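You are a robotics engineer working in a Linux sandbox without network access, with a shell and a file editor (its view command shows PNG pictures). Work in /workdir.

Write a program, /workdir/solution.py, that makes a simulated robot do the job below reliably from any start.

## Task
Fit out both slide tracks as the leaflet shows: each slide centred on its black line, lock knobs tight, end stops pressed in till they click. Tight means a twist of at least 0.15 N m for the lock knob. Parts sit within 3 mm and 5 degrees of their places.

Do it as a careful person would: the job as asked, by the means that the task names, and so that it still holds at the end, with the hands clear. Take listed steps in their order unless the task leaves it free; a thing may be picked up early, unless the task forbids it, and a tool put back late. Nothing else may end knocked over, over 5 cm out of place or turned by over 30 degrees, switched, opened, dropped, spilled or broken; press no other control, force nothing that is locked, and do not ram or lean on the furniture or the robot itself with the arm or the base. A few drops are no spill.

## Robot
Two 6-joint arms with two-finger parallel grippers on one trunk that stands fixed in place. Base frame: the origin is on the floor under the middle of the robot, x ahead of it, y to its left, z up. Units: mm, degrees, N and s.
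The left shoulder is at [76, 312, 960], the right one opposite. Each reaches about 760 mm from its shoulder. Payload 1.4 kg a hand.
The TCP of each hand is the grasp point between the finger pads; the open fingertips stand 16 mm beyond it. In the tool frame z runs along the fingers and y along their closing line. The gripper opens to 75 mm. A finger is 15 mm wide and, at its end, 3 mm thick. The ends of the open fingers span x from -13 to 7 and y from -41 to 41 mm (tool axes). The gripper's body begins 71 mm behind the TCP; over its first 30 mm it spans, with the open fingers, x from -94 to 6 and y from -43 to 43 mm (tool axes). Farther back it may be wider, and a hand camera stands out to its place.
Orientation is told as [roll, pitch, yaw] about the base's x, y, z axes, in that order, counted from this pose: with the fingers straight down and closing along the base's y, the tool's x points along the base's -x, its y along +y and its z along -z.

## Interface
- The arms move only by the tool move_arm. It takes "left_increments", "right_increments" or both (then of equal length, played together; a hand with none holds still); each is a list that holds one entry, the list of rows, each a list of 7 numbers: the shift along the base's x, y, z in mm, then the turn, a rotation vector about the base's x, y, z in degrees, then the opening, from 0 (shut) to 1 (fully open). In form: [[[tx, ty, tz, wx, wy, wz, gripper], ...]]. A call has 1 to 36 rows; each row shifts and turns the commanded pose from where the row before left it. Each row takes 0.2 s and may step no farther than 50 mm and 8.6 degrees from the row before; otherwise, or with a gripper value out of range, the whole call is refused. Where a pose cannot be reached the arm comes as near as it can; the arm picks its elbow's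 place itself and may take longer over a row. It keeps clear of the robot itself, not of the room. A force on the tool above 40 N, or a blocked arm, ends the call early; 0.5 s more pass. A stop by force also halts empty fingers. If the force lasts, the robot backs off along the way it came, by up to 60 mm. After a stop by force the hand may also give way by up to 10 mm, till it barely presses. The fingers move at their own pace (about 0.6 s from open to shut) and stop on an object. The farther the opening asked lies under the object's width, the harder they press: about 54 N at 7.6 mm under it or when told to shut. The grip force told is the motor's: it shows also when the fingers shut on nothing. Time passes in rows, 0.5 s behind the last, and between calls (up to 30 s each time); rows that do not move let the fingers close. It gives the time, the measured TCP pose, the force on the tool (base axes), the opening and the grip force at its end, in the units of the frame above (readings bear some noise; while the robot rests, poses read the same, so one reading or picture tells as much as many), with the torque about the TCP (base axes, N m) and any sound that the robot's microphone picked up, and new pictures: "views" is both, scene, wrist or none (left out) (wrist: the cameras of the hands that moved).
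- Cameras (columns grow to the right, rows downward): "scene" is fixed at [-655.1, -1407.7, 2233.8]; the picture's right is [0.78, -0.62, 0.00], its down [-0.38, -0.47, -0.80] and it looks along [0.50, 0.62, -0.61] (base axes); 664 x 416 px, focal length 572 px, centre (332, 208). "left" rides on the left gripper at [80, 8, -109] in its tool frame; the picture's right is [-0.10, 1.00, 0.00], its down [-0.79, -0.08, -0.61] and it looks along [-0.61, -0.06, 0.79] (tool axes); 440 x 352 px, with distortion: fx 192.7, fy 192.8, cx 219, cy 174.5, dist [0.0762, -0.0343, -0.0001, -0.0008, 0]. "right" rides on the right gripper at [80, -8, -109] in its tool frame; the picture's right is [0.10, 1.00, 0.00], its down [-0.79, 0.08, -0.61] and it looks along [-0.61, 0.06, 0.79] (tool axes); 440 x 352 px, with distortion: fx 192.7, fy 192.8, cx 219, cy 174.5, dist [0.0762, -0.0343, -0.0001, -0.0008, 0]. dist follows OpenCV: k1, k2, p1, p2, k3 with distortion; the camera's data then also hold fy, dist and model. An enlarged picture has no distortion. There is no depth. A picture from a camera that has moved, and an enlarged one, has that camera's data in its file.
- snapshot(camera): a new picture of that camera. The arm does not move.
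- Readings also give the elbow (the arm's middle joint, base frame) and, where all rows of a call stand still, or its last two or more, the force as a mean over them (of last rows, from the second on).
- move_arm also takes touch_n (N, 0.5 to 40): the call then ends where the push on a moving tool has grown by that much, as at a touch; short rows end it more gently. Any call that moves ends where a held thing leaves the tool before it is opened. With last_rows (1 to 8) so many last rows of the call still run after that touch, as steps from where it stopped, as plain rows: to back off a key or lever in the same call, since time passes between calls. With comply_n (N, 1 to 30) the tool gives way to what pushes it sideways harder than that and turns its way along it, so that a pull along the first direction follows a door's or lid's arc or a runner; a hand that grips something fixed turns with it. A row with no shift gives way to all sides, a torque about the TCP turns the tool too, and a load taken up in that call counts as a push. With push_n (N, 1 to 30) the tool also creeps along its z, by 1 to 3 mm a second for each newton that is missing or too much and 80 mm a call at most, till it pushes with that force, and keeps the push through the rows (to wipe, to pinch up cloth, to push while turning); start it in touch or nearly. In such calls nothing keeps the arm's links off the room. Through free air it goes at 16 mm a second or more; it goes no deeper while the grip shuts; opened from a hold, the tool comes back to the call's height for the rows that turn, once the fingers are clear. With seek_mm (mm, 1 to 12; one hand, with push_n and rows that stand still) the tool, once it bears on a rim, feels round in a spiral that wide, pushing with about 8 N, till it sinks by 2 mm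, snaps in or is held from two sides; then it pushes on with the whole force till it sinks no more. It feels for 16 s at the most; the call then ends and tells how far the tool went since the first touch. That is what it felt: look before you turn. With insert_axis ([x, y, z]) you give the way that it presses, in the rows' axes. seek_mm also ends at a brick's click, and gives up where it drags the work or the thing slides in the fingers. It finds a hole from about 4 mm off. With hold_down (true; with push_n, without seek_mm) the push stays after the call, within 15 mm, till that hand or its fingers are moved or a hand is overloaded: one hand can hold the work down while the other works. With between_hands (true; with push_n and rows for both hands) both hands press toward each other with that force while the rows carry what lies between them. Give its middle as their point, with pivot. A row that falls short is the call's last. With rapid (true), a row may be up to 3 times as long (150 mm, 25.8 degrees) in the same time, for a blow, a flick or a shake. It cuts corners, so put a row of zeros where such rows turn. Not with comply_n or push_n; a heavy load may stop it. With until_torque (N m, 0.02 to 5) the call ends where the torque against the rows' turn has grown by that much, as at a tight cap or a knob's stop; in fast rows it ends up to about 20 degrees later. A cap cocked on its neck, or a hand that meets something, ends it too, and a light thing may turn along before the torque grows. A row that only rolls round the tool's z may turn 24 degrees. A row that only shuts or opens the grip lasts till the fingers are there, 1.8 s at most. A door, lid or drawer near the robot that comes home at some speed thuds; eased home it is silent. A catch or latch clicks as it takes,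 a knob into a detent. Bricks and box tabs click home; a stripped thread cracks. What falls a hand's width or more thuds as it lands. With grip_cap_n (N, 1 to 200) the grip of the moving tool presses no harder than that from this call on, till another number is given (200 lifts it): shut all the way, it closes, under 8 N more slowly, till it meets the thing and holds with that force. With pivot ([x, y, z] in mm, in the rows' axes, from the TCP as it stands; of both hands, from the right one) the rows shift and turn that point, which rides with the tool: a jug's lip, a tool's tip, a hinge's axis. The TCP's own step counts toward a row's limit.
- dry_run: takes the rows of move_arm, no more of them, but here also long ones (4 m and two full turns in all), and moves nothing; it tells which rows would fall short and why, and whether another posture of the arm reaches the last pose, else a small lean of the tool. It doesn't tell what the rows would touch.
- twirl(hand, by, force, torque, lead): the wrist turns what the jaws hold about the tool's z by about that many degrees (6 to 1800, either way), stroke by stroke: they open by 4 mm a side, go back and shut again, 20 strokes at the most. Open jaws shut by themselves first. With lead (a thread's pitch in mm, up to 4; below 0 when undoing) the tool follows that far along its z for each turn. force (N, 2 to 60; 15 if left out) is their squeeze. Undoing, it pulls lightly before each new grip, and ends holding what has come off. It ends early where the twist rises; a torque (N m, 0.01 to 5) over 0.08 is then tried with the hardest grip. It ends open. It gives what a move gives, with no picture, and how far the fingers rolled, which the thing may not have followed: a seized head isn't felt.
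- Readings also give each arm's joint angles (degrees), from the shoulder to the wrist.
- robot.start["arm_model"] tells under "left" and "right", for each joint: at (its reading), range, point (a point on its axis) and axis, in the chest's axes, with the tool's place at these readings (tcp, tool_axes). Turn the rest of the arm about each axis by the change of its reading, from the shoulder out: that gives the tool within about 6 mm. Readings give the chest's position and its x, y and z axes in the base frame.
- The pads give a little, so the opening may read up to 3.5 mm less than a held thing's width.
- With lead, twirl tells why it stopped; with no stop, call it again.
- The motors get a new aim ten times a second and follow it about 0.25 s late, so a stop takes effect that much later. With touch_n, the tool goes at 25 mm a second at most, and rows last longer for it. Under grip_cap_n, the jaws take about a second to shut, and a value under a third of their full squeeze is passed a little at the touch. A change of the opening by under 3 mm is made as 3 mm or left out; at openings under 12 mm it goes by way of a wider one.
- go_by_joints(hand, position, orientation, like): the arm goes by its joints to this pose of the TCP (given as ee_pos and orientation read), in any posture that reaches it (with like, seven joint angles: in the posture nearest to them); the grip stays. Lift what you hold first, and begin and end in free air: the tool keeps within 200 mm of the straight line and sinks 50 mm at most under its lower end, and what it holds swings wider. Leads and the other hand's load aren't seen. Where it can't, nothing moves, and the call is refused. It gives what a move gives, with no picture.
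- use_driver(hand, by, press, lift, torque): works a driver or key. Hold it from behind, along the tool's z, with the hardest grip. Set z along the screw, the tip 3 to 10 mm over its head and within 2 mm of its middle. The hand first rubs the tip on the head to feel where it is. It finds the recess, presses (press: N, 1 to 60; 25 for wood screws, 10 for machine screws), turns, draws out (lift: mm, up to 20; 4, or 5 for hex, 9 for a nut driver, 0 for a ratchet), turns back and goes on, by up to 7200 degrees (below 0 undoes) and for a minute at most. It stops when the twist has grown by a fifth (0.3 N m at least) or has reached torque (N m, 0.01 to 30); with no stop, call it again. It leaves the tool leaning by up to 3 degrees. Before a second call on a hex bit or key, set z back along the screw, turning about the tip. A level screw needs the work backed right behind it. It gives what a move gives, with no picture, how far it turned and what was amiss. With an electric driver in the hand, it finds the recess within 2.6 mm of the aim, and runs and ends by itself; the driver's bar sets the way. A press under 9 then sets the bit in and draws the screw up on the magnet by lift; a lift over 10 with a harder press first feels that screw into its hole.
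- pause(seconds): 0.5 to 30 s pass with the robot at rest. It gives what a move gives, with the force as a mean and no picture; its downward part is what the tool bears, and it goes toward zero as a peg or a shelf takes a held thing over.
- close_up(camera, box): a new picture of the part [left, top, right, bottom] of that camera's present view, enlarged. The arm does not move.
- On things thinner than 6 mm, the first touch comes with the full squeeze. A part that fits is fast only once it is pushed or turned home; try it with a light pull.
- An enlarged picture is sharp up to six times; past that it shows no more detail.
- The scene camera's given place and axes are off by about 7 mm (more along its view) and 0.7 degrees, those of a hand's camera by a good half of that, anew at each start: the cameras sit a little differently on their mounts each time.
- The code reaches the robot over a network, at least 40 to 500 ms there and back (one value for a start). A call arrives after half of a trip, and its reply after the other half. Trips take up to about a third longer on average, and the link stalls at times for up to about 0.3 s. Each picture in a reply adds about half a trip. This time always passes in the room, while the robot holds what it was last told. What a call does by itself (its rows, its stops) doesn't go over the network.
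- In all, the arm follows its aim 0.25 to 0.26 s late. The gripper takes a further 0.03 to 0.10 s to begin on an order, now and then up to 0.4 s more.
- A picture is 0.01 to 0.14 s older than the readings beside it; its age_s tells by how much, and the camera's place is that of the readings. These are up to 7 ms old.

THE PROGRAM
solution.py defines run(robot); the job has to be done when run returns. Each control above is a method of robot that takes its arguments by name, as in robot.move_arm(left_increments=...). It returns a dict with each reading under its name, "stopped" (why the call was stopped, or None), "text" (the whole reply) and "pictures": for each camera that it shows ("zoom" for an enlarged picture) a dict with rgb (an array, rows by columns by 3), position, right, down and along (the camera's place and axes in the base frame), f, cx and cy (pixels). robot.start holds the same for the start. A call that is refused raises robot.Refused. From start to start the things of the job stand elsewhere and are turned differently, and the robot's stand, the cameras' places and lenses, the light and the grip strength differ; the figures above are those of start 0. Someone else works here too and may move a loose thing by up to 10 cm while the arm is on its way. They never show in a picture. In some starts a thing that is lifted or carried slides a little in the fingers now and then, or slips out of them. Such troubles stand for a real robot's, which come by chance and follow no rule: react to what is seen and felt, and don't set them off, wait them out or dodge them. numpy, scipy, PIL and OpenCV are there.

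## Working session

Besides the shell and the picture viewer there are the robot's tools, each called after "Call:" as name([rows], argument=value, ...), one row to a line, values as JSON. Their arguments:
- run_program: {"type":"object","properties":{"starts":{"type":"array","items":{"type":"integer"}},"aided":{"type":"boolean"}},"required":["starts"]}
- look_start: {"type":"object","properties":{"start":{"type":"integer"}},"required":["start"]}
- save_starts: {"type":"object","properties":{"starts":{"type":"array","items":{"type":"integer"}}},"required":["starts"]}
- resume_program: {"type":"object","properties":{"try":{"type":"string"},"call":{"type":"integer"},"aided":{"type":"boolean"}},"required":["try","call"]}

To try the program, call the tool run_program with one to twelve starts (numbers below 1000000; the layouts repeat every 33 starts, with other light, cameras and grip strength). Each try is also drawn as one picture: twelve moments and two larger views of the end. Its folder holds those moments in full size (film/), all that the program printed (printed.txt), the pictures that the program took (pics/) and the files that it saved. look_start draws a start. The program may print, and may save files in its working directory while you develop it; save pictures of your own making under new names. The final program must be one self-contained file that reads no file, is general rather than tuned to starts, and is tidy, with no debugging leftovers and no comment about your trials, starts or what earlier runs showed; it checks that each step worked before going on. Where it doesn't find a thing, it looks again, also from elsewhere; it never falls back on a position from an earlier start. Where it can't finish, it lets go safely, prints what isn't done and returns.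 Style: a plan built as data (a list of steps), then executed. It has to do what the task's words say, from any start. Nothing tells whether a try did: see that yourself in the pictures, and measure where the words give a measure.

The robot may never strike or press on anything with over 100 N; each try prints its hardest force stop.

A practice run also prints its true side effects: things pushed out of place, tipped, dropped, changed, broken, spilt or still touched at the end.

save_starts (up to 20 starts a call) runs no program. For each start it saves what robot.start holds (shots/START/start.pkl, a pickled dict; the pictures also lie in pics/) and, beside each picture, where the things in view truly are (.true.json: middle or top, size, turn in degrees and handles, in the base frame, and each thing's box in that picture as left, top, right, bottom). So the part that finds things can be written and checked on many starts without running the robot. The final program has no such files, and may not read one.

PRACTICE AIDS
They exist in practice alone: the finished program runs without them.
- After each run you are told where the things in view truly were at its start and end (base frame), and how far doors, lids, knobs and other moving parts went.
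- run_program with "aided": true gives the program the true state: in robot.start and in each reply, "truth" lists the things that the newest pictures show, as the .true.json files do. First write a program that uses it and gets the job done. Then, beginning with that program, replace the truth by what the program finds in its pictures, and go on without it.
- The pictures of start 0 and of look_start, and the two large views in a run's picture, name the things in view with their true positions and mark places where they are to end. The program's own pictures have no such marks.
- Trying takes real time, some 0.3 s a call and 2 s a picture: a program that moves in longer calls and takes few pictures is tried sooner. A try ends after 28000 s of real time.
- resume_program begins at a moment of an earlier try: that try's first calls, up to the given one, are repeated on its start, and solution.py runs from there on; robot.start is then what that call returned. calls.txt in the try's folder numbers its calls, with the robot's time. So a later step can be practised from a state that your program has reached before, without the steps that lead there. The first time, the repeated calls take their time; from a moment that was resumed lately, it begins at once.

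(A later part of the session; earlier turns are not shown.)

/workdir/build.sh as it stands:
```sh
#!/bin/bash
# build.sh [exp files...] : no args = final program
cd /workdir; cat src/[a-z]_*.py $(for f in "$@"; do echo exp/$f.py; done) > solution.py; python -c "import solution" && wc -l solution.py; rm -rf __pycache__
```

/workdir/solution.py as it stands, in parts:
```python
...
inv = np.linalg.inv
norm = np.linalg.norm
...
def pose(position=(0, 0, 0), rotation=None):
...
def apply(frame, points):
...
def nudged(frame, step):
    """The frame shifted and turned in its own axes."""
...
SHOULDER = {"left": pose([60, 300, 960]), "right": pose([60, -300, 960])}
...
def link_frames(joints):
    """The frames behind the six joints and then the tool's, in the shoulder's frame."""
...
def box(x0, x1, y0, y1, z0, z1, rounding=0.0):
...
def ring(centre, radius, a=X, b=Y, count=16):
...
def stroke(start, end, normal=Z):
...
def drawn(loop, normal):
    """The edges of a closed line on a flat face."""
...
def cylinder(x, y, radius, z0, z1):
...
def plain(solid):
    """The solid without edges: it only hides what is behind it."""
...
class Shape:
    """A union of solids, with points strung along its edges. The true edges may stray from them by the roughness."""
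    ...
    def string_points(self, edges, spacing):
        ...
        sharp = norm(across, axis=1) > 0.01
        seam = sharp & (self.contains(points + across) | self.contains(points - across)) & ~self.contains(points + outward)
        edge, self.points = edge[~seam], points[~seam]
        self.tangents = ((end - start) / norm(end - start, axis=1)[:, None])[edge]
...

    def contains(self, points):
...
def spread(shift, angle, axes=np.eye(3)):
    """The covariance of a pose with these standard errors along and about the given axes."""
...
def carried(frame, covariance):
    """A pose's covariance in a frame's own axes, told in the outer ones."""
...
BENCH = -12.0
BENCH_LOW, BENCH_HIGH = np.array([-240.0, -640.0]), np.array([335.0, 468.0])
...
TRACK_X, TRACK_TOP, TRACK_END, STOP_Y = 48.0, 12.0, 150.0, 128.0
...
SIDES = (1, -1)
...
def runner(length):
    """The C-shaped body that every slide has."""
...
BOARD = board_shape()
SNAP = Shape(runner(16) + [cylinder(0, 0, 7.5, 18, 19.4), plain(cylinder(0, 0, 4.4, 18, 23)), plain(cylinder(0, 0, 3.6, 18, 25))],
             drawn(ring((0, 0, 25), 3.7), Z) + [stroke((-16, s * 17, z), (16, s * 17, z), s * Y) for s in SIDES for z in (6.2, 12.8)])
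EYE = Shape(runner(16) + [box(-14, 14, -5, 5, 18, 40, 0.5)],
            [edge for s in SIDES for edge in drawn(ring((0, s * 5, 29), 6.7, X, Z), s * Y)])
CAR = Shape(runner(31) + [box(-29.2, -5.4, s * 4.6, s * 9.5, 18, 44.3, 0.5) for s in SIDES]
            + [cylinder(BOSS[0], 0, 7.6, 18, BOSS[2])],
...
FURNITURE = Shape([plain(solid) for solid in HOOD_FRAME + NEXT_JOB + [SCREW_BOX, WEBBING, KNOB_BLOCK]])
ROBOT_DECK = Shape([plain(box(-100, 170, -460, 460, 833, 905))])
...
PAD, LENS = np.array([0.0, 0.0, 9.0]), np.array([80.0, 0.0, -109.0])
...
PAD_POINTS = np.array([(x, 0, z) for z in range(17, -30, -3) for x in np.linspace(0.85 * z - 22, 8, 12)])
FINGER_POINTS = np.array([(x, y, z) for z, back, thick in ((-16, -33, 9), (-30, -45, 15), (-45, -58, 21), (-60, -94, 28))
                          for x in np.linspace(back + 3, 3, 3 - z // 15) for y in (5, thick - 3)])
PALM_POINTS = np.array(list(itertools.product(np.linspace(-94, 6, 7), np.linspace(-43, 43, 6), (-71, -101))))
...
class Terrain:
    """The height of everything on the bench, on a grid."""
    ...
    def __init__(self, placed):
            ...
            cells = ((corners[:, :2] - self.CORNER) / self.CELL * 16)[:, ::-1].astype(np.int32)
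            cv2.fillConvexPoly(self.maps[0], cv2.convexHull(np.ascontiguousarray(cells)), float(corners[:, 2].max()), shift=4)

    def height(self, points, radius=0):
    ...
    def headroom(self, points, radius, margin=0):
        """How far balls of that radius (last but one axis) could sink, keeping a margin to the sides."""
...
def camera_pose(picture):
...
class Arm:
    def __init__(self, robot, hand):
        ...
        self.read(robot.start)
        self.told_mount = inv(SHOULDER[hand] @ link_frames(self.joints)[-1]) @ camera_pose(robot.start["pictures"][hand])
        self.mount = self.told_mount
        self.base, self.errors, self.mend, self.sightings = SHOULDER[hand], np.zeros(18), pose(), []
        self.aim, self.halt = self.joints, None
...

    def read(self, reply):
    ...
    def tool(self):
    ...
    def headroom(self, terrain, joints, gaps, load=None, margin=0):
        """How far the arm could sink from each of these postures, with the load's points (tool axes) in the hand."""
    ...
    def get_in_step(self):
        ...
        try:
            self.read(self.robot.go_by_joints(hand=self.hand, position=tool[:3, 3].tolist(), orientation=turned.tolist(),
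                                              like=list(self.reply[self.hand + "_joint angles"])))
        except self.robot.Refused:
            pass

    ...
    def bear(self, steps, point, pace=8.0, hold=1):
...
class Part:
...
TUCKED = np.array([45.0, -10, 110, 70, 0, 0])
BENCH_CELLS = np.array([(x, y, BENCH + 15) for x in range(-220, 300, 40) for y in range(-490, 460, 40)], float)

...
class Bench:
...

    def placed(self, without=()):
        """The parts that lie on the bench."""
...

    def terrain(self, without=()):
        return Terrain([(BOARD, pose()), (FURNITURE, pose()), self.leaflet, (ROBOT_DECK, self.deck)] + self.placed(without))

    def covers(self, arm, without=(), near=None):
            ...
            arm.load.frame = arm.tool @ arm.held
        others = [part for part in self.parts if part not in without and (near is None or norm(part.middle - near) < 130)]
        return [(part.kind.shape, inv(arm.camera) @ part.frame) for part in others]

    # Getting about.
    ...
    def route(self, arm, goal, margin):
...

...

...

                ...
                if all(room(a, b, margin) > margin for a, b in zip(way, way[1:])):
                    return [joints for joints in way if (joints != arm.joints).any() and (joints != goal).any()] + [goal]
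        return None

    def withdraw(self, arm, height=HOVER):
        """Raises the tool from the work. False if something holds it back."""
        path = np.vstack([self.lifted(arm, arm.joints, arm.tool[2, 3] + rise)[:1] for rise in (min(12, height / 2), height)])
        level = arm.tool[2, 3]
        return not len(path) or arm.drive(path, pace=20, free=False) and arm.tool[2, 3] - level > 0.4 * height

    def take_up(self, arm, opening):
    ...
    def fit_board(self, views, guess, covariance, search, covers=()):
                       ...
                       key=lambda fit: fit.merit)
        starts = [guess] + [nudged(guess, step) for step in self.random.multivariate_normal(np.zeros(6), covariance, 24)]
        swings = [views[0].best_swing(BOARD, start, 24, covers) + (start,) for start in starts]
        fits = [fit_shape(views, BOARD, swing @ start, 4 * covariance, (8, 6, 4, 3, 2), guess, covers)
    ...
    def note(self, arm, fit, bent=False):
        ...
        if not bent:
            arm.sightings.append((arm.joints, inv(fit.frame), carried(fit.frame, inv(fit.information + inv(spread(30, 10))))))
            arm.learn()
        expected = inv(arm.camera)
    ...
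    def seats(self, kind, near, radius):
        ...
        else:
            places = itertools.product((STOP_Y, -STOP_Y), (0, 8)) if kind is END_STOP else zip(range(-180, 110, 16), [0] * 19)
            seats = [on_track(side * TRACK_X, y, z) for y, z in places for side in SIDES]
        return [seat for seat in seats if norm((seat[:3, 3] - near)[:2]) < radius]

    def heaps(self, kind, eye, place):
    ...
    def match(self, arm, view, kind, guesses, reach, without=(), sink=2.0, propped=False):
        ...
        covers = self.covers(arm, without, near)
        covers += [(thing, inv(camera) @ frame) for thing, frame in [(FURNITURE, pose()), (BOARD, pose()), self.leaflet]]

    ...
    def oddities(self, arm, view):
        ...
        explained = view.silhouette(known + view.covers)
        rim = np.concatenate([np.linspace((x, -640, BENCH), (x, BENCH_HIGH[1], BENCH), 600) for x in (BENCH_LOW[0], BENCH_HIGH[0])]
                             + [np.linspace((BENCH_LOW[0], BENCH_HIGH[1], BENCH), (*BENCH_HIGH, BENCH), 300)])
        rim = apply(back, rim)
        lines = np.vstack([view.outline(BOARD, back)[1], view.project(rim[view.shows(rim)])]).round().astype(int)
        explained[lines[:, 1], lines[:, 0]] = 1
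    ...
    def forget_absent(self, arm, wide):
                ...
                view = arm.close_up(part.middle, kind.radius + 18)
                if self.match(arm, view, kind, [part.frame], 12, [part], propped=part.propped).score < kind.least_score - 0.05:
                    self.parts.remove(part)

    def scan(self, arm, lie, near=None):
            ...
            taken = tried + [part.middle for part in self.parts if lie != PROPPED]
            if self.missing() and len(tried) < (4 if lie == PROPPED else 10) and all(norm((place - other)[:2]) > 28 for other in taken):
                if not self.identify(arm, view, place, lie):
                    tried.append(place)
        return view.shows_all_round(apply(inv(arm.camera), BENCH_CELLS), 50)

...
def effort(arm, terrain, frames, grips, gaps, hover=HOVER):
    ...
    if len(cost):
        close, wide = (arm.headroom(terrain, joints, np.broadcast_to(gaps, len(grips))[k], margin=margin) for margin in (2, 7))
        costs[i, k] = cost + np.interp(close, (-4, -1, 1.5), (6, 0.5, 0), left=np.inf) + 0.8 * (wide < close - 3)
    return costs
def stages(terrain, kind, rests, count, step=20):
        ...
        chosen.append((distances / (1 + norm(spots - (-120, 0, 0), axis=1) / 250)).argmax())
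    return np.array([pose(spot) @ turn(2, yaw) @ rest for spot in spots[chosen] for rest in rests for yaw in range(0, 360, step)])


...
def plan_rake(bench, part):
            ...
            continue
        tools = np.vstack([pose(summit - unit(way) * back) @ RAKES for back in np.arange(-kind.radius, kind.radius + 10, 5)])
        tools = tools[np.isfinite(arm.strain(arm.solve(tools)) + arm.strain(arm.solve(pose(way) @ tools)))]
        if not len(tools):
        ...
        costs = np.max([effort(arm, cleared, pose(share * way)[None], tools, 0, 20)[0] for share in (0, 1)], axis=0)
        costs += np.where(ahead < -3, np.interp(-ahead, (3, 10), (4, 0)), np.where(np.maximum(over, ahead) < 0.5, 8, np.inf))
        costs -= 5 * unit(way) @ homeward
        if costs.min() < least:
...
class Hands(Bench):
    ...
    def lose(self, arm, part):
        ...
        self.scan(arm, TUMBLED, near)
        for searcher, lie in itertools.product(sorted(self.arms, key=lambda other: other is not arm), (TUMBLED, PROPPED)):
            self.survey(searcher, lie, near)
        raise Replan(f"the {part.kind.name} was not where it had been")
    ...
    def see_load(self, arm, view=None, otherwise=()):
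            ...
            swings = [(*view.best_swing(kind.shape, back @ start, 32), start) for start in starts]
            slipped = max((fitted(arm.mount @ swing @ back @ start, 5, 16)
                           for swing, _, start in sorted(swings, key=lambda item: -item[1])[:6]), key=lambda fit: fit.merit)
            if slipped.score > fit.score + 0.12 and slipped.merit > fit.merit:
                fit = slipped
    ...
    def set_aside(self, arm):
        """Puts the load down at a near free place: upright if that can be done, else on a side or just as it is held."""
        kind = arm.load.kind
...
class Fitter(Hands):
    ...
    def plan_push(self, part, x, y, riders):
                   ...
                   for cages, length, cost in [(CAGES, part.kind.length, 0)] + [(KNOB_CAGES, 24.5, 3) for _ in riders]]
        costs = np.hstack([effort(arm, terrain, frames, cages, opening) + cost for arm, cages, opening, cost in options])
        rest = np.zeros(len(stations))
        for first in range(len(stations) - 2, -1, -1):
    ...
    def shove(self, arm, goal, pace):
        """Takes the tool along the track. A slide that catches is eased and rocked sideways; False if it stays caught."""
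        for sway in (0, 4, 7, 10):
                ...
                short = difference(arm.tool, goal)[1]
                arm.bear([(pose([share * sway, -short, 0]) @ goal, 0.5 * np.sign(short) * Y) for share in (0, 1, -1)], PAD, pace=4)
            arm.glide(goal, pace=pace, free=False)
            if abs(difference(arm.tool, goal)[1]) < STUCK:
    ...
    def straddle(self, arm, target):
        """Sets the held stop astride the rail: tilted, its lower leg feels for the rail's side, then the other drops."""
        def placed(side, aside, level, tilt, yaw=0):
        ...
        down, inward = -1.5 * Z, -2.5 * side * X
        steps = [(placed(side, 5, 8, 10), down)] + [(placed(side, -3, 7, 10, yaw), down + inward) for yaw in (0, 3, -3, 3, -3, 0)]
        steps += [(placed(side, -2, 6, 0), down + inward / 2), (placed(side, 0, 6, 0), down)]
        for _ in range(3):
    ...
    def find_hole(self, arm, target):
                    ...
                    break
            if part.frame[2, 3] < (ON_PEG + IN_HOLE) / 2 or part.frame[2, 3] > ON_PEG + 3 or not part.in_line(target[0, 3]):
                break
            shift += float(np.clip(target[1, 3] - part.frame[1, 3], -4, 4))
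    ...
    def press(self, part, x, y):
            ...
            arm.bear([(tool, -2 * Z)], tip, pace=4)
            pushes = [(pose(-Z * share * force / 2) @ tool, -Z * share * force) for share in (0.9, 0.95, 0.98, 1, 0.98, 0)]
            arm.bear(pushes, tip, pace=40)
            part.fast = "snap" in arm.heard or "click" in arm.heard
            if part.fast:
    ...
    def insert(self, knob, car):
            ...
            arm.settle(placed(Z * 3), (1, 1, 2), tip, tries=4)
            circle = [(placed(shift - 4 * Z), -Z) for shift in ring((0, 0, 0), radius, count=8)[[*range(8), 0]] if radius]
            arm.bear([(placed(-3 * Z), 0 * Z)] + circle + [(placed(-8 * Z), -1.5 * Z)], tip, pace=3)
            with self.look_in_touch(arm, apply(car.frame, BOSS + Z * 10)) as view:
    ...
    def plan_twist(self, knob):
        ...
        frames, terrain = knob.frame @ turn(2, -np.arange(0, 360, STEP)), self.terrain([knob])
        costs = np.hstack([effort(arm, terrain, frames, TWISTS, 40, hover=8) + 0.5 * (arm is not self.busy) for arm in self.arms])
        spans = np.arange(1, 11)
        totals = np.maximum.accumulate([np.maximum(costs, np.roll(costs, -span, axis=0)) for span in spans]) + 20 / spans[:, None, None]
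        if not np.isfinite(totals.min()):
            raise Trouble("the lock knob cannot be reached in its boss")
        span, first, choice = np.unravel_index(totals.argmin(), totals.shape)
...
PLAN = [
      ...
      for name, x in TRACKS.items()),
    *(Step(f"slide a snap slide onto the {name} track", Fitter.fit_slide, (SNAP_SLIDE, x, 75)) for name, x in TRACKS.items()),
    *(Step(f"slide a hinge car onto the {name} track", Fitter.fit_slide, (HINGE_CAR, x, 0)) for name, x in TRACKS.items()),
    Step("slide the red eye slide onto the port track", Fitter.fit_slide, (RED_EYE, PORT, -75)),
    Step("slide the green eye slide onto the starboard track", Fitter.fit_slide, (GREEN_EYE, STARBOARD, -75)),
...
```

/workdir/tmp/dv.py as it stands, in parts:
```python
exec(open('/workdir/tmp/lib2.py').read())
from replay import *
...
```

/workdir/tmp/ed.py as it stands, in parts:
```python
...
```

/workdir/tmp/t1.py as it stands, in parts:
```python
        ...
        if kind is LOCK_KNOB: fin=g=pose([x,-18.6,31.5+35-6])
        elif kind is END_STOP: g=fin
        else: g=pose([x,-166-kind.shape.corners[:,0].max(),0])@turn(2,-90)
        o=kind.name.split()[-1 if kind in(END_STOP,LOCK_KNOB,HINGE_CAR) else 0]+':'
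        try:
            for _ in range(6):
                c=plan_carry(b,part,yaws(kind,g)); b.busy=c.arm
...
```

```bash
cd /workdir; cp solution.py tmp/before.py; cat > tmp/e1.py <<'EOF'
exec(open('/workdir/tmp/ed.py').read())
sub('b','''        seam = sharp & (self.contains(points + across) | self.contains(points - across)) & ~self.contains(points + outward)
''','''        flanked = self.contains(points + across) | self.contains(points - across)
        seam = sharp & flanked & ~self.contains(points + outward)
''')
between('c','SNAP = Shape(','EYE = Shape(','''SNAP = Shape(runner(16) + [cylinder(0, 0, 7.5, 18, 19.4), plain(cylinder(0, 0, 4.4, 18, 23)),
                           plain(cylinder(0, 0, 3.6, 18, 25))],
             drawn(ring((0, 0, 25), 3.7), Z)
             + [stroke((-16, s * 17, z), (16, s * 17, z), s * Y) for s in SIDES for z in (6.2, 12.8)])
''')
sub('c','''FINGER_POINTS = np.array([(x, y, z) for z, back''','''FINGER_POINTS = np.array([(x, y, z)
                          for z, back''')
sub('c','''            cv2.fillConvexPoly(self.maps[0], cv2.convexHull(np.ascontiguousarray(cells)), float(corners[:, 2].max()), shift=4)
''','''            footprint = cv2.convexHull(np.ascontiguousarray(cells))
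            cv2.fillConvexPoly(self.maps[0], footprint, float(corners[:, 2].max()), shift=4)
''')
sub('c','''SCREW_BOX, WEBBING, KNOB_BLOCK = box(228, 295, -514, -406, BENCH, 30), cylinder(240, 350, 62, BENCH, 14), \\
    box(53, 87, 282, 375, BENCH, 5)
''','''SCREW_BOX = box(228, 295, -514, -406, BENCH, 30)
WEBBING = cylinder(240, 350, 62, BENCH, 14)
KNOB_BLOCK = box(53, 87, 282, 375, BENCH, 5)
''')
sub('d','''        self.told_mount = inv(SHOULDER[hand] @ link_frames(self.joints)[-1]) @ camera_pose(robot.start["pictures"][hand])
        self.mount = self.told_mount
''','''        tool = SHOULDER[hand] @ link_frames(self.joints)[-1]
        self.mount = self.told_mount = inv(tool) @ camera_pose(robot.start["pictures"][hand])
''')
sub('d','''position=tool[:3, 3].tolist(), orientation=turned.tolist(),
''','''position=tool[:3, 3].tolist(),
                                              orientation=turned.tolist(),
''')
sub('e','''        return Terrain([(BOARD, pose()), (FURNITURE, pose()), self.leaflet, (ROBOT_DECK, self.deck)] + self.placed(without))
''','''        return Terrain(self.fixtures() + [(ROBOT_DECK, self.deck)] + self.placed(without))
''')
sub('e','''    def placed(self, without=()):''','''    def fixtures(self):
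        return [(BOARD, pose()), (FURNITURE, pose()), self.leaflet]

    def placed(self, without=()):''')
sub('e','''for thing, frame in [(FURNITURE, pose()), (BOARD, pose()), self.leaflet]]''','''for thing, frame in self.fixtures()]''')
sub('e','''        others = [part for part in self.parts if part not in without and (near is None or norm(part.middle - near) < 130)]
        return [(part.kind.shape, inv(arm.camera) @ part.frame) for part in others]
''','''        return [(part.kind.shape, inv(arm.camera) @ part.frame) for part in self.parts
                if part not in without and (near is None or norm(part.middle - near) < 130)]
''')
sub('e','''                    return [joints for joints in way if (joints != arm.joints).any() and (joints != goal).any()] + [goal]
''','''                    return [via for via in way if (via != arm.joints).any() and (via != goal).any()] + [goal]
''')
sub('e','''        path = np.vstack([self.lifted(arm, arm.joints, arm.tool[2, 3] + rise)[:1] for rise in (min(12, height / 2), height)])
        level = arm.tool[2, 3]
''','''        level = arm.tool[2, 3]
        path = np.vstack([self.lifted(arm, arm.joints, level + rise)[:1] for rise in (min(12, height / 2), height)])
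''')
sub('e','''        starts = [guess] + [nudged(guess, step) for step in self.random.multivariate_normal(np.zeros(6), covariance, 24)]
''','''        steps = self.random.multivariate_normal(np.zeros(6), covariance, 24)
        starts = [guess] + [nudged(guess, step) for step in steps]
''')
sub('e','''            arm.sightings.append((arm.joints, inv(fit.frame), carried(fit.frame, inv(fit.information + inv(spread(30, 10))))))
''','''            covariance = carried(fit.frame, inv(fit.information + inv(spread(30, 10))))
            arm.sightings.append((arm.joints, inv(fit.frame), covariance))
''')
sub('e','''        else:
            places = itertools.product((STOP_Y, -STOP_Y), (0, 8)) if kind is END_STOP else zip(range(-180, 110, 16), [0] * 19)
            seats = [on_track(side * TRACK_X, y, z) for y, z in places for side in SIDES]
''','''        elif kind is END_STOP:
            seats = [on_track(side * TRACK_X, end * STOP_Y, z) for end in SIDES for z in (0, 8) for side in SIDES]
        else:
            seats = [on_track(side * TRACK_X, y) for y in range(-180, 110, 16) for side in SIDES]
''')
between('e','''        rim = np.concatenate([np.linspace((x, -640''','''        lines = np.vstack''','''        rim = apply(back, BENCH_RIM)
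''')
sub('e','''BENCH_CELLS = np''','''BENCH_RIM = np.vstack([np.linspace((*start, BENCH), (*end, BENCH), 600) for start, end in itertools.pairwise(
    [BENCH_LOW, (BENCH_LOW[0], BENCH_HIGH[1]), BENCH_HIGH, (BENCH_HIGH[0], BENCH_LOW[1])])])
BENCH_CELLS = np''')
sub('e','''                if self.match(arm, view, kind, [part.frame], 12, [part], propped=part.propped).score < kind.least_score - 0.05:
''','''                fit = self.match(arm, view, kind, [part.frame], 12, [part], propped=part.propped)
                if fit.score < kind.least_score - 0.05:
''')
sub('e','''            if self.missing() and len(tried) < (4 if lie == PROPPED else 10) and all(norm((place - other)[:2]) > 28 for other in taken):
                if not self.identify(arm, view, place, lie):
                    tried.append(place)
''','''            if not self.missing() or len(tried) == (4 if lie == PROPPED else 10):
                break
            if all(norm((place - other)[:2]) > 28 for other in taken) and not self.identify(arm, view, place, lie):
                tried.append(place)
''')
sub('f','''        close, wide = (arm.headroom(terrain, joints, np.broadcast_to(gaps, len(grips))[k], margin=margin) for margin in (2, 7))
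''','''        gaps = np.broadcast_to(gaps, len(grips))[k]
        close, wide = (arm.headroom(terrain, joints, gaps, margin=margin) for margin in (2, 7))
''')
sub('f','''@ rest for spot in spots[chosen] for rest''','''@ rest
                     for spot in spots[chosen] for rest''')
sub('f','''@ RAKES for back in''','''@ RAKES
                           for back in''')
sub('f','''        costs += np.where(ahead < -3, np.interp(-ahead, (3, 10), (4, 0)), np.where(np.maximum(over, ahead) < 0.5, 8, np.inf))
''','''        on_top = np.where(np.maximum(over, ahead) < 0.5, 8, np.inf)
        costs += np.where(ahead < -3, np.interp(-ahead, (3, 10), (4, 0)), on_top)
''')
sub('g','''        for searcher, lie in itertools.product(sorted(self.arms, key=lambda other: other is not arm), (TUMBLED, PROPPED)):
''','''        searchers = sorted(self.arms, key=lambda other: other is not arm)
        for searcher, lie in itertools.product(searchers, (TUMBLED, PROPPED)):
''')
sub('g','''            slipped = max((fitted(arm.mount @ swing @ back @ start, 5, 16)
                           for swing, _, start in sorted(swings, key=lambda item: -item[1])[:6]), key=lambda fit: fit.merit)
''','''            swings.sort(key=lambda item: -item[1])
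            slipped = max((fitted(arm.mount @ swing @ back @ start, 5, 16) for swing, _, start in swings[:6]),
                          key=lambda fit: fit.merit)
''')
sub('g','upright if that can be done, else on a side or just as it is held.','upright if it can, else on a side or just as it is held.')
sub('h','''opening) + cost for arm, cages, opening, cost in options])''','''opening) + cost
                           for arm, cages, opening, cost in options])''')
sub('h','A slide that catches is eased and rocked sideways; False if it stays caught.','A slide that catches is eased and rocked; False if it stays caught.')
sub('h','''                arm.bear([(pose([share * sway, -short, 0]) @ goal, 0.5 * np.sign(short) * Y) for share in (0, 1, -1)], PAD, pace=4)
''','''                rocking = [(pose([share * sway, -short, 0]) @ goal, 0.5 * np.sign(short) * Y) for share in (0, 1, -1)]
                arm.bear(rocking, PAD, pace=4)
''')
sub('h',"""its lower leg feels for the rail's side, then the other drops.""","""one leg feels for the rail's side, then the other drops.""")
sub('h','''        steps = [(placed(side, 5, 8, 10), down)] + [(placed''','''        steps = [(placed(side, 5, 8, 10), down)]
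        steps += [(placed''')
sub('h','''            if part.frame[2, 3] < (ON_PEG + IN_HOLE) / 2 or part.frame[2, 3] > ON_PEG + 3 or not part.in_line(target[0, 3]):
''','''            if not ((ON_PEG + IN_HOLE) / 2 <= part.frame[2, 3] <= ON_PEG + 3 and part.in_line(target[0, 3])):
''')
sub('h','''            pushes = [(pose(-Z * share * force / 2) @ tool, -Z * share * force) for share in (0.9, 0.95, 0.98, 1, 0.98, 0)]
            arm.bear(pushes, tip, pace=40)
''','''            pushes = -Z * force * np.array([0.9, 0.95, 0.98, 1, 0.98, 0])[:, None]
            arm.bear([(pose(push / 2) @ tool, push) for push in pushes], tip, pace=40)
''')
sub('h','''            circle = [(placed(shift - 4 * Z), -Z) for shift in ring((0, 0, 0), radius, count=8)[[*range(8), 0]] if radius]
''','''            circle = [(placed(shift), -Z) for shift in ring(-4 * Z, radius, count=8)[[*range(8), 0]] if radius]
''')
sub('h','''+ 0.5 * (arm is not self.busy) for arm in self.arms])''','''+ 0.5 * (arm is not self.busy)
                           for arm in self.arms])''')
sub('h','''for span in spans]) + 20 / spans[:, None, None]
''','''for span in spans])
        totals += 20 / spans[:, None, None]
''')
sub('z','''(SNAP_SLIDE, x, 75)) for''','''(SNAP_SLIDE, x, 75))
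      for''')
sub('z','''(HINGE_CAR, x, 0)) for''','''(HINGE_CAR, x, 0))
      for''')
EOF
python tmp/e1.py; ./build.sh; awk 'length>120{print FILENAME":"FNR": "length}' src/*.py; python tmp/t3.py 2>&1 | tail -3 | cut -c1-150; cat > tmp/t4.py <<'EOF'
# replays a recorded start through prepare to catch slips of the pen
exec(open('/workdir/tmp/lib2.py').read())
from replay import *
r=Fake('038_start68'); 
class Loose(Fake): pass
f=Fitter(r)
try:
    for st in PLAN[:3]: carry_out(r,f,st); print(r.i,st.text,len(f.parts))
except (End,AssertionError) as e: print('end',r.i,repr(e))
EOF
python tmp/t4.py 2>&1 | tail -5
```

```text
2224 solution.py
pick <red eye slide [  85.6 -275.1  -11.7][ 0.   0.  67.6]> right [ -80. -330.  -12.][0. 0. 0.] True
0.5828375816345215
('right', '[  26.2 -280.8    4. ][-46.7 -80.9 -46.7]')
93 find the board and the parts 12
130 press an end stop into the lettered end of the port track 12
167 press an end stop into the lettered end of the starboard track 12
```

```bash
cd /workdir; cp -r src old/src_040; ./build.sh dev
```

```text
2359 solution.py
```

Call:
run_program(starts=[71,79,76,78,84,99,100,115], aided=true)

```text
start 71: the program ran to its end; ended at 2272 s after 1023 calls; force stops 0; side effects: none; picture: runs/040_start71/film.png
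truly, at the start (base frame, mm): snap slide middle [274.0, -419.0, 752.0], turned 10.0 degrees; hinge car middle [288.0, -253.0, 762.0], turned 15.0 degrees; eye slide middle [366.0, -555.0, 760.0], turned 136.0 degrees; snap slide middle [549.0, -429.0, 752.0], turned -42.0 degrees; hinge car middle [318.0, -496.0, 762.0], turned 175.0 degrees; eye slide middle [615.0, -459.0, 760.0], turned -112.0 degrees; lock knob middle [567.0, 198.0, 752.0], turned -43.0 degrees; lock knob middle [490.0, 131.0, 752.0], turned 55.0 degrees; end stop middle [300.0, 137.0, 751.0], turned -62.0 degrees; end stop middle [286.0, 215.0, 751.0], turned -33.0 degrees; end stop middle [400.0, 120.0, 751.0], turned 145.0 degrees; end stop middle [394.0, 209.0, 751.0], turned 141.0 degrees; slide track leaflet middle [672.0, -147.0, 873.0], turned -92.0 degrees
truly, at the end (base frame, mm): snap slide middle [412.0, -75.0, 764.0], turned -90.0 degrees; hinge car middle [508.0, -151.0, 774.0], turned -91.0 degrees; eye slide middle [412.0, -224.0, 772.0], turned -90.0 degrees; snap slide middle [508.0, -75.0, 764.0], turned 90.0 degrees; hinge car middle [412.0, -149.0, 774.0], turned -91.0 degrees; eye slide middle [508.0, -225.0, 772.0], turned -90.0 degrees; lock knob middle [412.0, -168.0, 792.0], turned -173.0 degrees; lock knob middle [508.0, -170.0, 792.0], turned 141.0 degrees; end stop middle [412.0, -22.0, 764.0], turned -91.0 degrees; end stop middle [412.0, -278.0, 764.0], turned -91.0 degrees; end stop middle [508.0, -22.0, 764.0], turned -90.0 degrees; end stop middle [508.0, -278.0, 764.0], turned 91.0 degrees; hood bow middle [440.0, -679.0, 836.0], turned 0.0 degrees; hood bow middle [440.0, -751.0, 836.0], turned 0.0 degrees

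start 79: the program ran to its end; ended at 2256 s after 1204 calls; force stops 0; side effects: none; picture: runs/040_start79/film.png
truly, at the start (base frame, mm): snap slide middle [291.0, -5.0, 752.0], turned 14.0 degrees; hinge car middle [332.0, -221.0, 762.0], turned -123.0 degrees; eye slide middle [471.0, -340.0, 760.0], turned -123.0 degrees; snap slide middle [665.0, -312.0, 752.0], turned 87.0 degrees; hinge car middle [386.0, -349.0, 762.0], turned 165.0 degrees; eye slide middle [545.0, -225.0, 760.0], turned -113.0 degrees; lock knob middle [466.0, 367.0, 752.0], turned -152.0 degrees; lock knob middle [566.0, 309.0, 752.0], turned 84.0 degrees; end stop middle [276.0, 246.0, 751.0], turned 129.0 degrees; end stop middle [292.0, 378.0, 751.0], turned -108.0 degrees; end stop middle [369.0, 310.0, 751.0], turned 106.0 degrees; end stop middle [380.0, 365.0, 751.0], turned -94.0 degrees; hood bow middle [440.0, -479.0, 836.0], turned 0.0 degrees; hood bow middle [440.0, -551.0, 836.0], turned 0.0 degrees; teak pad middle [440.0, -620.0, 750.0], turned -90.0 degrees; thumb nut middle [278.0, -700.0, 750.0], turned -90.0 degrees
truly, at the end (base frame, mm): snap slide middle [412.0, 125.0, 764.0], turned 90.0 degrees; hinge car middle [508.0, 50.0, 774.0], turned -91.0 degrees; eye slide middle [412.0, -25.0, 772.0], turned -90.0 degrees; snap slide middle [508.0, 125.0, 764.0], turned 90.0 degrees; hinge car middle [412.0, 50.0, 774.0], turned -91.0 degrees; eye slide middle [508.0, -25.0, 772.0], turned -90.0 degrees; lock knob middle [412.0, 31.0, 792.0], turned 111.0 degrees; lock knob middle [508.0, 31.0, 792.0], turned 171.0 degrees; end stop middle [412.0, 178.0, 764.0], turned 89.0 degrees; end stop middle [412.0, -78.0, 764.0], turned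 -91.0 degrees; end stop middle [508.0, 178.0, 764.0], turned 90.0 degrees; end stop middle [508.0, -78.0, 764.0], turned -90.0 degrees; hood bow middle [440.0, -479.0, 836.0], turned 0.0 degrees; hood bow middle [440.0, -551.0, 836.0], turned 0.0 degrees; thumb nut middle [278.0, -700.0, 750.0], turned -90.0 degrees; teak pad middle [440.0, -620.0, 750.0], turned -90.0 degrees

start 76: the program ran to its end; ended at 2263 s after 1166 calls; force stops 0; side effects: none; picture: runs/040_start76/film.png
truly, at the start (base frame, mm): snap slide middle [665.0, -144.0, 752.0], turned 137.0 degrees; hinge car middle [357.0, 120.0, 762.0], turned -85.0 degrees; eye slide middle [536.0, -351.0, 760.0], turned 147.0 degrees; snap slide middle [486.0, -203.0, 752.0], turned -141.0 degrees; hinge car middle [414.0, -223.0, 762.0], turned 47.0 degrees; eye slide middle [642.0, -288.0, 760.0], turned 87.0 degrees; lock knob middle [463.0, 514.0, 752.0], turned -146.0 degrees; lock knob middle [545.0, 409.0, 752.0], turned -174.0 degrees; end stop middle [376.0, 335.0, 751.0], turned 89.0 degrees; end stop middle [411.0, 438.0, 751.0], turned -118.0 degrees; end stop middle [635.0, 377.0, 751.0], turned 66.0 degrees; end stop middle [535.0, 528.0, 751.0], turned 65.0 degrees; slide track leaflet middle [741.0, 114.0, 873.0], turned -90.0 degrees
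truly, at the end (base frame, mm): snap slide middle [559.0, 176.0, 764.0], turned 90.0 degrees; hinge car middle [462.0, 101.0, 774.0], turned -91.0 degrees; eye slide middle [462.0, 25.0, 772.0], turned -90.0 degrees; snap slide middle [463.0, 175.0, 764.0], turned -90.0 degrees; hinge car middle [558.0, 100.0, 774.0], turned -91.0 degrees; eye slide middle [558.0, 24.0, 772.0], turned 90.0 degrees; lock knob middle [462.0, 82.0, 792.0], turned 67.0 degrees; lock knob middle [558.0, 81.0, 792.0], turned 141.0 degrees; end stop middle [462.0, 228.0, 764.0], turned 89.0 degrees; end stop middle [558.0, -28.0, 764.0], turned 91.0 degrees; end stop middle [558.0, 228.0, 764.0], turned 90.0 degrees; end stop middle [462.0, -28.0, 764.0], turned 90.0 degrees; hood bow middle [490.0, -429.0, 836.0], turned 0.0 degrees; hood bow middle [490.0, -501.0, 836.0], turned 0.0 degrees; thumb nut middle [328.0, -650.0, 750.0], turned -90.0 degrees; teak pad middle [490.0, -570.0, 750.0], turned -90.0 degrees

start 78: the program ran to its end; ended at 2688 s after 1697 calls; force stops 0; side effects: none; picture: runs/040_start78/film.png
truly, at the start (base frame, mm): snap slide middle [462.0, -490.0, 752.0], turned -88.0 degrees; hinge car middle [573.0, -433.0, 762.0], turned 137.0 degrees; eye slide middle [285.0, -465.0, 760.0], turned 62.0 degrees; snap slide middle [301.0, -269.0, 752.0], turned -101.0 degrees; hinge car middle [370.0, -474.0, 762.0], turned 126.0 degrees; eye slide middle [370.0, -348.0, 760.0], turned 7.0 degrees; lock knob middle [607.0, 370.0, 752.0], turned 13.0 degrees; lock knob middle [500.0, 242.0, 753.0], turned -4.0 degrees; end stop middle [262.0, 299.0, 751.0], turned -10.0 degrees; end stop middle [359.0, 274.0, 751.0], turned 138.0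 degrees; end stop middle [435.0, 243.0, 751.0], turned -124.0 degrees; end stop middle [479.0, 331.0, 751.0], turned -108.0 degrees; slide track leaflet middle [684.0, -11.0, 873.0], turned -94.0 degrees
truly, at the end (base frame, mm): snap slide middle [412.0, 24.0, 764.0], turned 90.0 degrees; hinge car middle [508.0, -51.0, 774.0], turned -91.0 degrees; eye slide middle [412.0, -125.0, 772.0], turned -90.0 degrees; snap slide middle [508.0, 25.0, 764.0], turned 91.0 degrees; hinge car middle [412.0, -50.0, 774.0], turned -91.0 degrees; eye slide middle [508.0, -125.0, 772.0], turned -90.0 degrees; lock knob middle [412.0, -69.0, 792.0], turned 111.0 degrees; lock knob middle [508.0, -70.0, 792.0], turned 171.0 degrees; end stop middle [412.0, -178.0, 764.0], turned -89.0 degrees; end stop middle [412.0, 78.0, 764.0], turned 90.0 degrees; end stop middle [508.0, 78.0, 764.0], turned -92.0 degrees; end stop middle [508.0, -178.0, 764.0], turned 90.0 degrees; hood bow middle [440.0, -579.0, 836.0], turned 0.0 degrees; hood bow middle [440.0, -651.0, 836.0], turned 0.0 degrees; thumb nut middle [278.0, -800.0, 750.0], turned -90.0 degrees; teak pad middle [440.0, -720.0, 750.0], turned -90.0 degrees

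start 84: the program ran to its end; ended at 2083 s after 1067 calls; force stops 0; side effects: none; picture: runs/040_start84/film.png
truly, at the start (base frame, mm): snap slide middle [369.0, -361.0, 752.0], turned 17.0 degrees; hinge car middle [335.0, -213.0, 762.0], turned -102.0 degrees; eye slide middle [606.0, -524.0, 760.0], turned -114.0 degrees; snap slide middle [434.0, -378.0, 752.0], turned 161.0 degrees; hinge car middle [596.0, -441.0, 762.0], turned 7.0 degrees; eye slide middle [492.0, -397.0, 760.0], turned -111.0 degrees; lock knob middle [477.0, 316.0, 752.0], turned -147.0 degrees; lock knob middle [640.0, 196.0, 752.0], turned 23.0 degrees; end stop middle [376.0, 87.0, 751.0], turned -106.0 degrees; end stop middle [391.0, 280.0, 751.0], turned -50.0 degrees; end stop middle [415.0, 186.0, 751.0], turned -114.0 degrees; end stop middle [517.0, 245.0, 751.0], turned 155.0 degrees; slide track leaflet middle [729.0, -80.0, 873.0], turned -92.0 degrees
truly, at the end (base frame, mm): hinge car middle [462.0, -100.0, 774.0], turned -91.0 degrees; eye slide middle [462.0, -175.0, 772.0], turned -90.0 degrees; snap slide middle [558.0, -25.0, 764.0], turned 90.0 degrees; hinge car middle [558.0, -100.0, 774.0], turned -91.0 degrees; eye slide middle [558.0, -174.0, 772.0], turned -90.0 degrees; lock knob middle [462.0, -119.0, 792.0], turned 142.0 degrees; lock knob middle [558.0, -119.0, 792.0], turned 157.0 degrees; end stop middle [558.0, 28.0, 764.0], turned -89.0 degrees; end stop middle [462.0, -228.0, 764.0], turned -90.0 degrees; end stop middle [462.0, 28.0, 764.0], turned -91.0 degrees; end stop middle [558.0, -228.0, 764.0], turned -89.0 degrees; hood bow middle [490.0, -629.0, 836.0], turned 0.0 degrees; hood bow middle [490.0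, -701.0, 836.0], turned 0.0 degrees

start 99: the program ran to its end; ended at 3053 s after 1938 calls; force stops 2, the hardest at 40 N; side effects: none; picture: runs/040_start99/film.png
truly, at the start (base frame, mm): snap slide middle [427.0, -296.0, 752.0], turned 169.0 degrees; hinge car middle [418.0, -440.0, 762.0], turned -78.0 degrees; eye slide middle [617.0, -337.0, 760.0], turned 50.0 degrees; snap slide middle [369.0, -209.0, 752.0], turned -52.0 degrees; hinge car middle [564.0, -432.0, 762.0], turned -169.0 degrees; eye slide middle [738.0, -353.0, 760.0], turned -36.0 degrees; lock knob middle [695.0, 384.0, 752.0], turned 18.0 degrees; lock knob middle [672.0, 268.0, 752.0], turned 6.0 degrees; end stop middle [414.0, 244.0, 751.0], turned -54.0 degrees; end stop middle [421.0, 311.0, 751.0], turned 43.0 degrees; end stop middle [516.0, 280.0, 751.0], turned 160.0 degrees; end stop middle [460.0, 400.0, 751.0], turned -109.0 degrees
truly, at the end (base frame, mm): snap slide middle [608.0, 74.0, 764.0], turned 90.0 degrees; hinge car middle [512.0, -1.0, 774.0], turned -91.0 degrees; eye slide middle [512.0, -75.0, 772.0], turned 90.0 degrees; snap slide middle [512.0, 74.0, 764.0], turned 90.0 degrees; hinge car middle [608.0, -2.0, 774.0], turned -91.0 degrees; eye slide middle [608.0, -75.0, 772.0], turned -90.0 degrees; lock knob middle [512.0, -20.0, 792.0], turned 22.0 degrees; lock knob middle [608.0, -21.0, 792.0], turned -173.0 degrees; end stop middle [512.0, 128.0, 764.0], turned -91.0 degrees; end stop middle [608.0, -128.0, 764.0], turned -91.0 degrees; end stop middle [608.0, 128.0, 764.0], turned 91.0 degrees; end stop middle [512.0, -128.0, 764.0], turned -90.0 degrees; hood bow middle [540.0, -529.0, 836.0], turned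 0.0 degrees; hood bow middle [540.0, -601.0, 836.0], turned 0.0 degrees; thumb nut middle [378.0, -750.0, 750.0], turned -90.0 degrees

start 100: the program ran to its end; ended at 2147 s after 1201 calls; force stops 0; side effects: none; picture: runs/040_start100/film.png
truly, at the start (base frame, mm): snap slide middle [353.0, -298.0, 752.0], turned -95.0 degrees; hinge car middle [391.0, -221.0, 762.0], turned 42.0 degrees; eye slide middle [528.0, -456.0, 760.0], turned -33.0 degrees; snap slide middle [414.0, -460.0, 752.0], turned -140.0 degrees; hinge car middle [405.0, -379.0, 762.0], turned 22.0 degrees; eye slide middle [636.0, -348.0, 760.0], turned -76.0 degrees; lock knob middle [637.0, 364.0, 752.0], turned 74.0 degrees; lock knob middle [693.0, 260.0, 752.0], turned 75.0 degrees; end stop middle [422.0, 96.0, 751.0], turned 139.0 degrees; end stop middle [490.0, 256.0, 751.0], turned -148.0 degrees; end stop middle [548.0, 230.0, 751.0], turned 146.0 degrees; end stop middle [558.0, 335.0, 751.0], turned -123.0 degrees; hood bow middle [540.0, -579.0, 836.0], turned 0.0 degrees
truly, at the end (base frame, mm): snap slide middle [607.0, 24.0, 764.0], turned -90.0 degrees; hinge car middle [608.0, -49.0, 774.0], turned -91.0 degrees; eye slide middle [512.0, -125.0, 772.0], turned 90.0 degrees; snap slide middle [512.0, 25.0, 764.0], turned 90.0 degrees; hinge car middle [512.0, -51.0, 774.0], turned -91.0 degrees; eye slide middle [608.0, -124.0, 772.0], turned -90.0 degrees; lock knob middle [512.0, -70.0, 792.0], turned 67.0 degrees; lock knob middle [608.0, -68.0, 792.0], turned 140.0 degrees; end stop middle [512.0, 78.0, 764.0], turned -90.0 degrees; end stop middle [608.0, -178.0, 764.0], turned -90.0 degrees; end stop middle [608.0,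 78.0, 764.0], turned 90.0 degrees; end stop middle [512.0, -178.0, 764.0], turned -90.0 degrees; hood bow middle [540.0, -579.0, 836.0], turned 0.0 degrees; hood bow middle [540.0, -651.0, 836.0], turned 0.0 degrees

start 115: the program ran to its end; ended at 1786 s after 1005 calls; force stops 0; side effects: none; picture: runs/040_start115/film.png
truly, at the start (base frame, mm): snap slide middle [352.0, -293.0, 752.0], turned -14.0 degrees; hinge car middle [296.0, -498.0, 762.0], turned 97.0 degrees; eye slide middle [482.0, -419.0, 760.0], turned 10.0 degrees; snap slide middle [581.0, -411.0, 752.0], turned 94.0 degrees; hinge car middle [370.0, -189.0, 762.0], turned 95.0 degrees; eye slide middle [658.0, -446.0, 760.0], turned 163.0 degrees; lock knob middle [553.0, 268.0, 749.0], turned -119.0 degrees; lock knob middle [543.0, 147.0, 752.0], turned -49.0 degrees; end stop middle [344.0, 122.0, 751.0], turned -98.0 degrees; end stop middle [325.0, 281.0, 751.0], turned 106.0 degrees; end stop middle [653.0, 185.0, 751.0], turned -86.0 degrees; end stop middle [325.0, 201.0, 751.0], turned -142.0 degrees; slide track leaflet middle [726.0, -91.0, 873.0], turned -92.0 degrees
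truly, at the end (base frame, mm): snap slide middle [462.0, -25.0, 764.0], turned 90.0 degrees; hinge car middle [462.0, -101.0, 774.0], turned -91.0 degrees; eye slide middle [462.0, -175.0, 772.0], turned -90.0 degrees; snap slide middle [558.0, -25.0, 764.0], turned 90.0 degrees; hinge car middle [558.0, -100.0, 774.0], turned -91.0 degrees; eye slide middle [558.0, -175.0, 772.0], turned -90.0 degrees; lock knob middle [462.0, -120.0, 792.0], turned 127.0 degrees; lock knob middle [558.0, -119.0, 792.0], turned 141.0 degrees; end stop middle [462.0, 28.0, 764.0], turned -92.0 degrees; end stop middle [462.0, -228.0, 764.0], turned 90.0 degrees; end stop middle [558.0, 28.0, 764.0], turned -90.0 degrees; end stop middle [558.0, -228.0, 764.0], turned 91.0 degrees; hood bow middle [490.0, -629.0, 836.0], turned 0.0 degrees; hood bow middle [490.0, -701.0, 836.0], turned 0.0 degrees
```

```bash
cd /workdir; bash tmp/sum.sh 040; python tmp/errs.py 040
```

```text
start71 [6@371] R:hinge car was not where it had been; [6@391] R:hinge car does not stand in line with its track; [14@1023] Both slide tracks are fitted o; [14@1023] END [real 2714]
start76 [11@1015] T:end stop has slid in the fingers; x2 [11@1075] T:end stop does not go astride the rail; [14@1166] Both slide tracks are fitted o; [14@1166] END [real 2740]
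start78 [3@430] T:snap slide is caught on its way; x2 [3@571] T:snap slide does not come to rest on its line; [3@613] R:snap slide was not where it had been; x3 [8@1044] R:green eye slide does not stand in line with its track; [14@1697] Both slide tracks are fitted o; [14@1697] END [real 3347]
start79 [1@146] R:end stop was not where it had been; [1@178] R:end stop is not in its hole; [9@743] 'stopped': 'the held thing left the tool; the commanded p; x2 [14@1204] Both slide tracks are fitted o; [14@1204] END [real 2726]
start84 [14@1067] Both slide tracks are fitted o; [14@1067] END [real 2460]
start99 [2@154] 'stopped': 'the force on the tool passed its limit at 40 ; x2 [7@476] T:red eye slide has slid in the fingers; x2 [10@1196] T:a place is out of reach; [11@1880] 'stopped': 'the arm was blocked (hand on something outsid; [14@1938] Both slide tracks are fitted o; [14@1938] END [real 3627]
start100 [5@291] 'stopped': 'the held thing left the tool; the commanded p; [5@299] R:hinge car was not where it had been; [11@1130] 'stopped': 'the arm was blocked (hand on something outsid; [14@1201] Both slide tracks are fitted o; [14@1201] END [real 2640]
start115 [1@133] 'stopped': 'the arm was blocked (hand on something outsid; [14@1005] Both slide tracks are fitted o; [14@1005] END [real 2217]
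100 {'eye S': 0.0, 'eye P': 1.0, 'hingS': -1.0, 'hingP': 1.0, 'snapS': 0.0, 'snapP': -1.0}
115 {'eye S': 0.0, 'eye P': 0.0, 'hingS': -1.0, 'hingP': 0.0, 'snapS': 0.0, 'snapP': 0.0}
71 {'eye S': 1.0, 'eye P': 0.0, 'hingS': 1.0, 'hingP': -1.0, 'snapS': 0.0, 'snapP': 0.0}
76 {'eye S': 0.0, 'eye P': -1.0, 'hingS': 1.0, 'hingP': 0.0, 'snapS': 0.0, 'snapP': 1.0}
78 {'eye S': 0.0, 'eye P': 0.0, 'hingS': 0.0, 'hingP': -1.0, 'snapS': -1.0, 'snapP': 0.0}
79 {'eye S': 0.0, 'eye P': 0.0, 'hingS': 0.0, 'hingP': 0.0, 'snapS': 0.0, 'snapP': 0.0}
84 {'eye S': 0.0, 'eye P': 1.0, 'hingS': 0.0, 'hingP': 0.0, 'snapS': 0.0, 'snapP': 0.0}
99 {'eye S': 0.0, 'eye P': 0.0, 'hingS': -1.0, 'hingP': -2.0, 'snapS': -1.0, 'snapP': -1.0}
```

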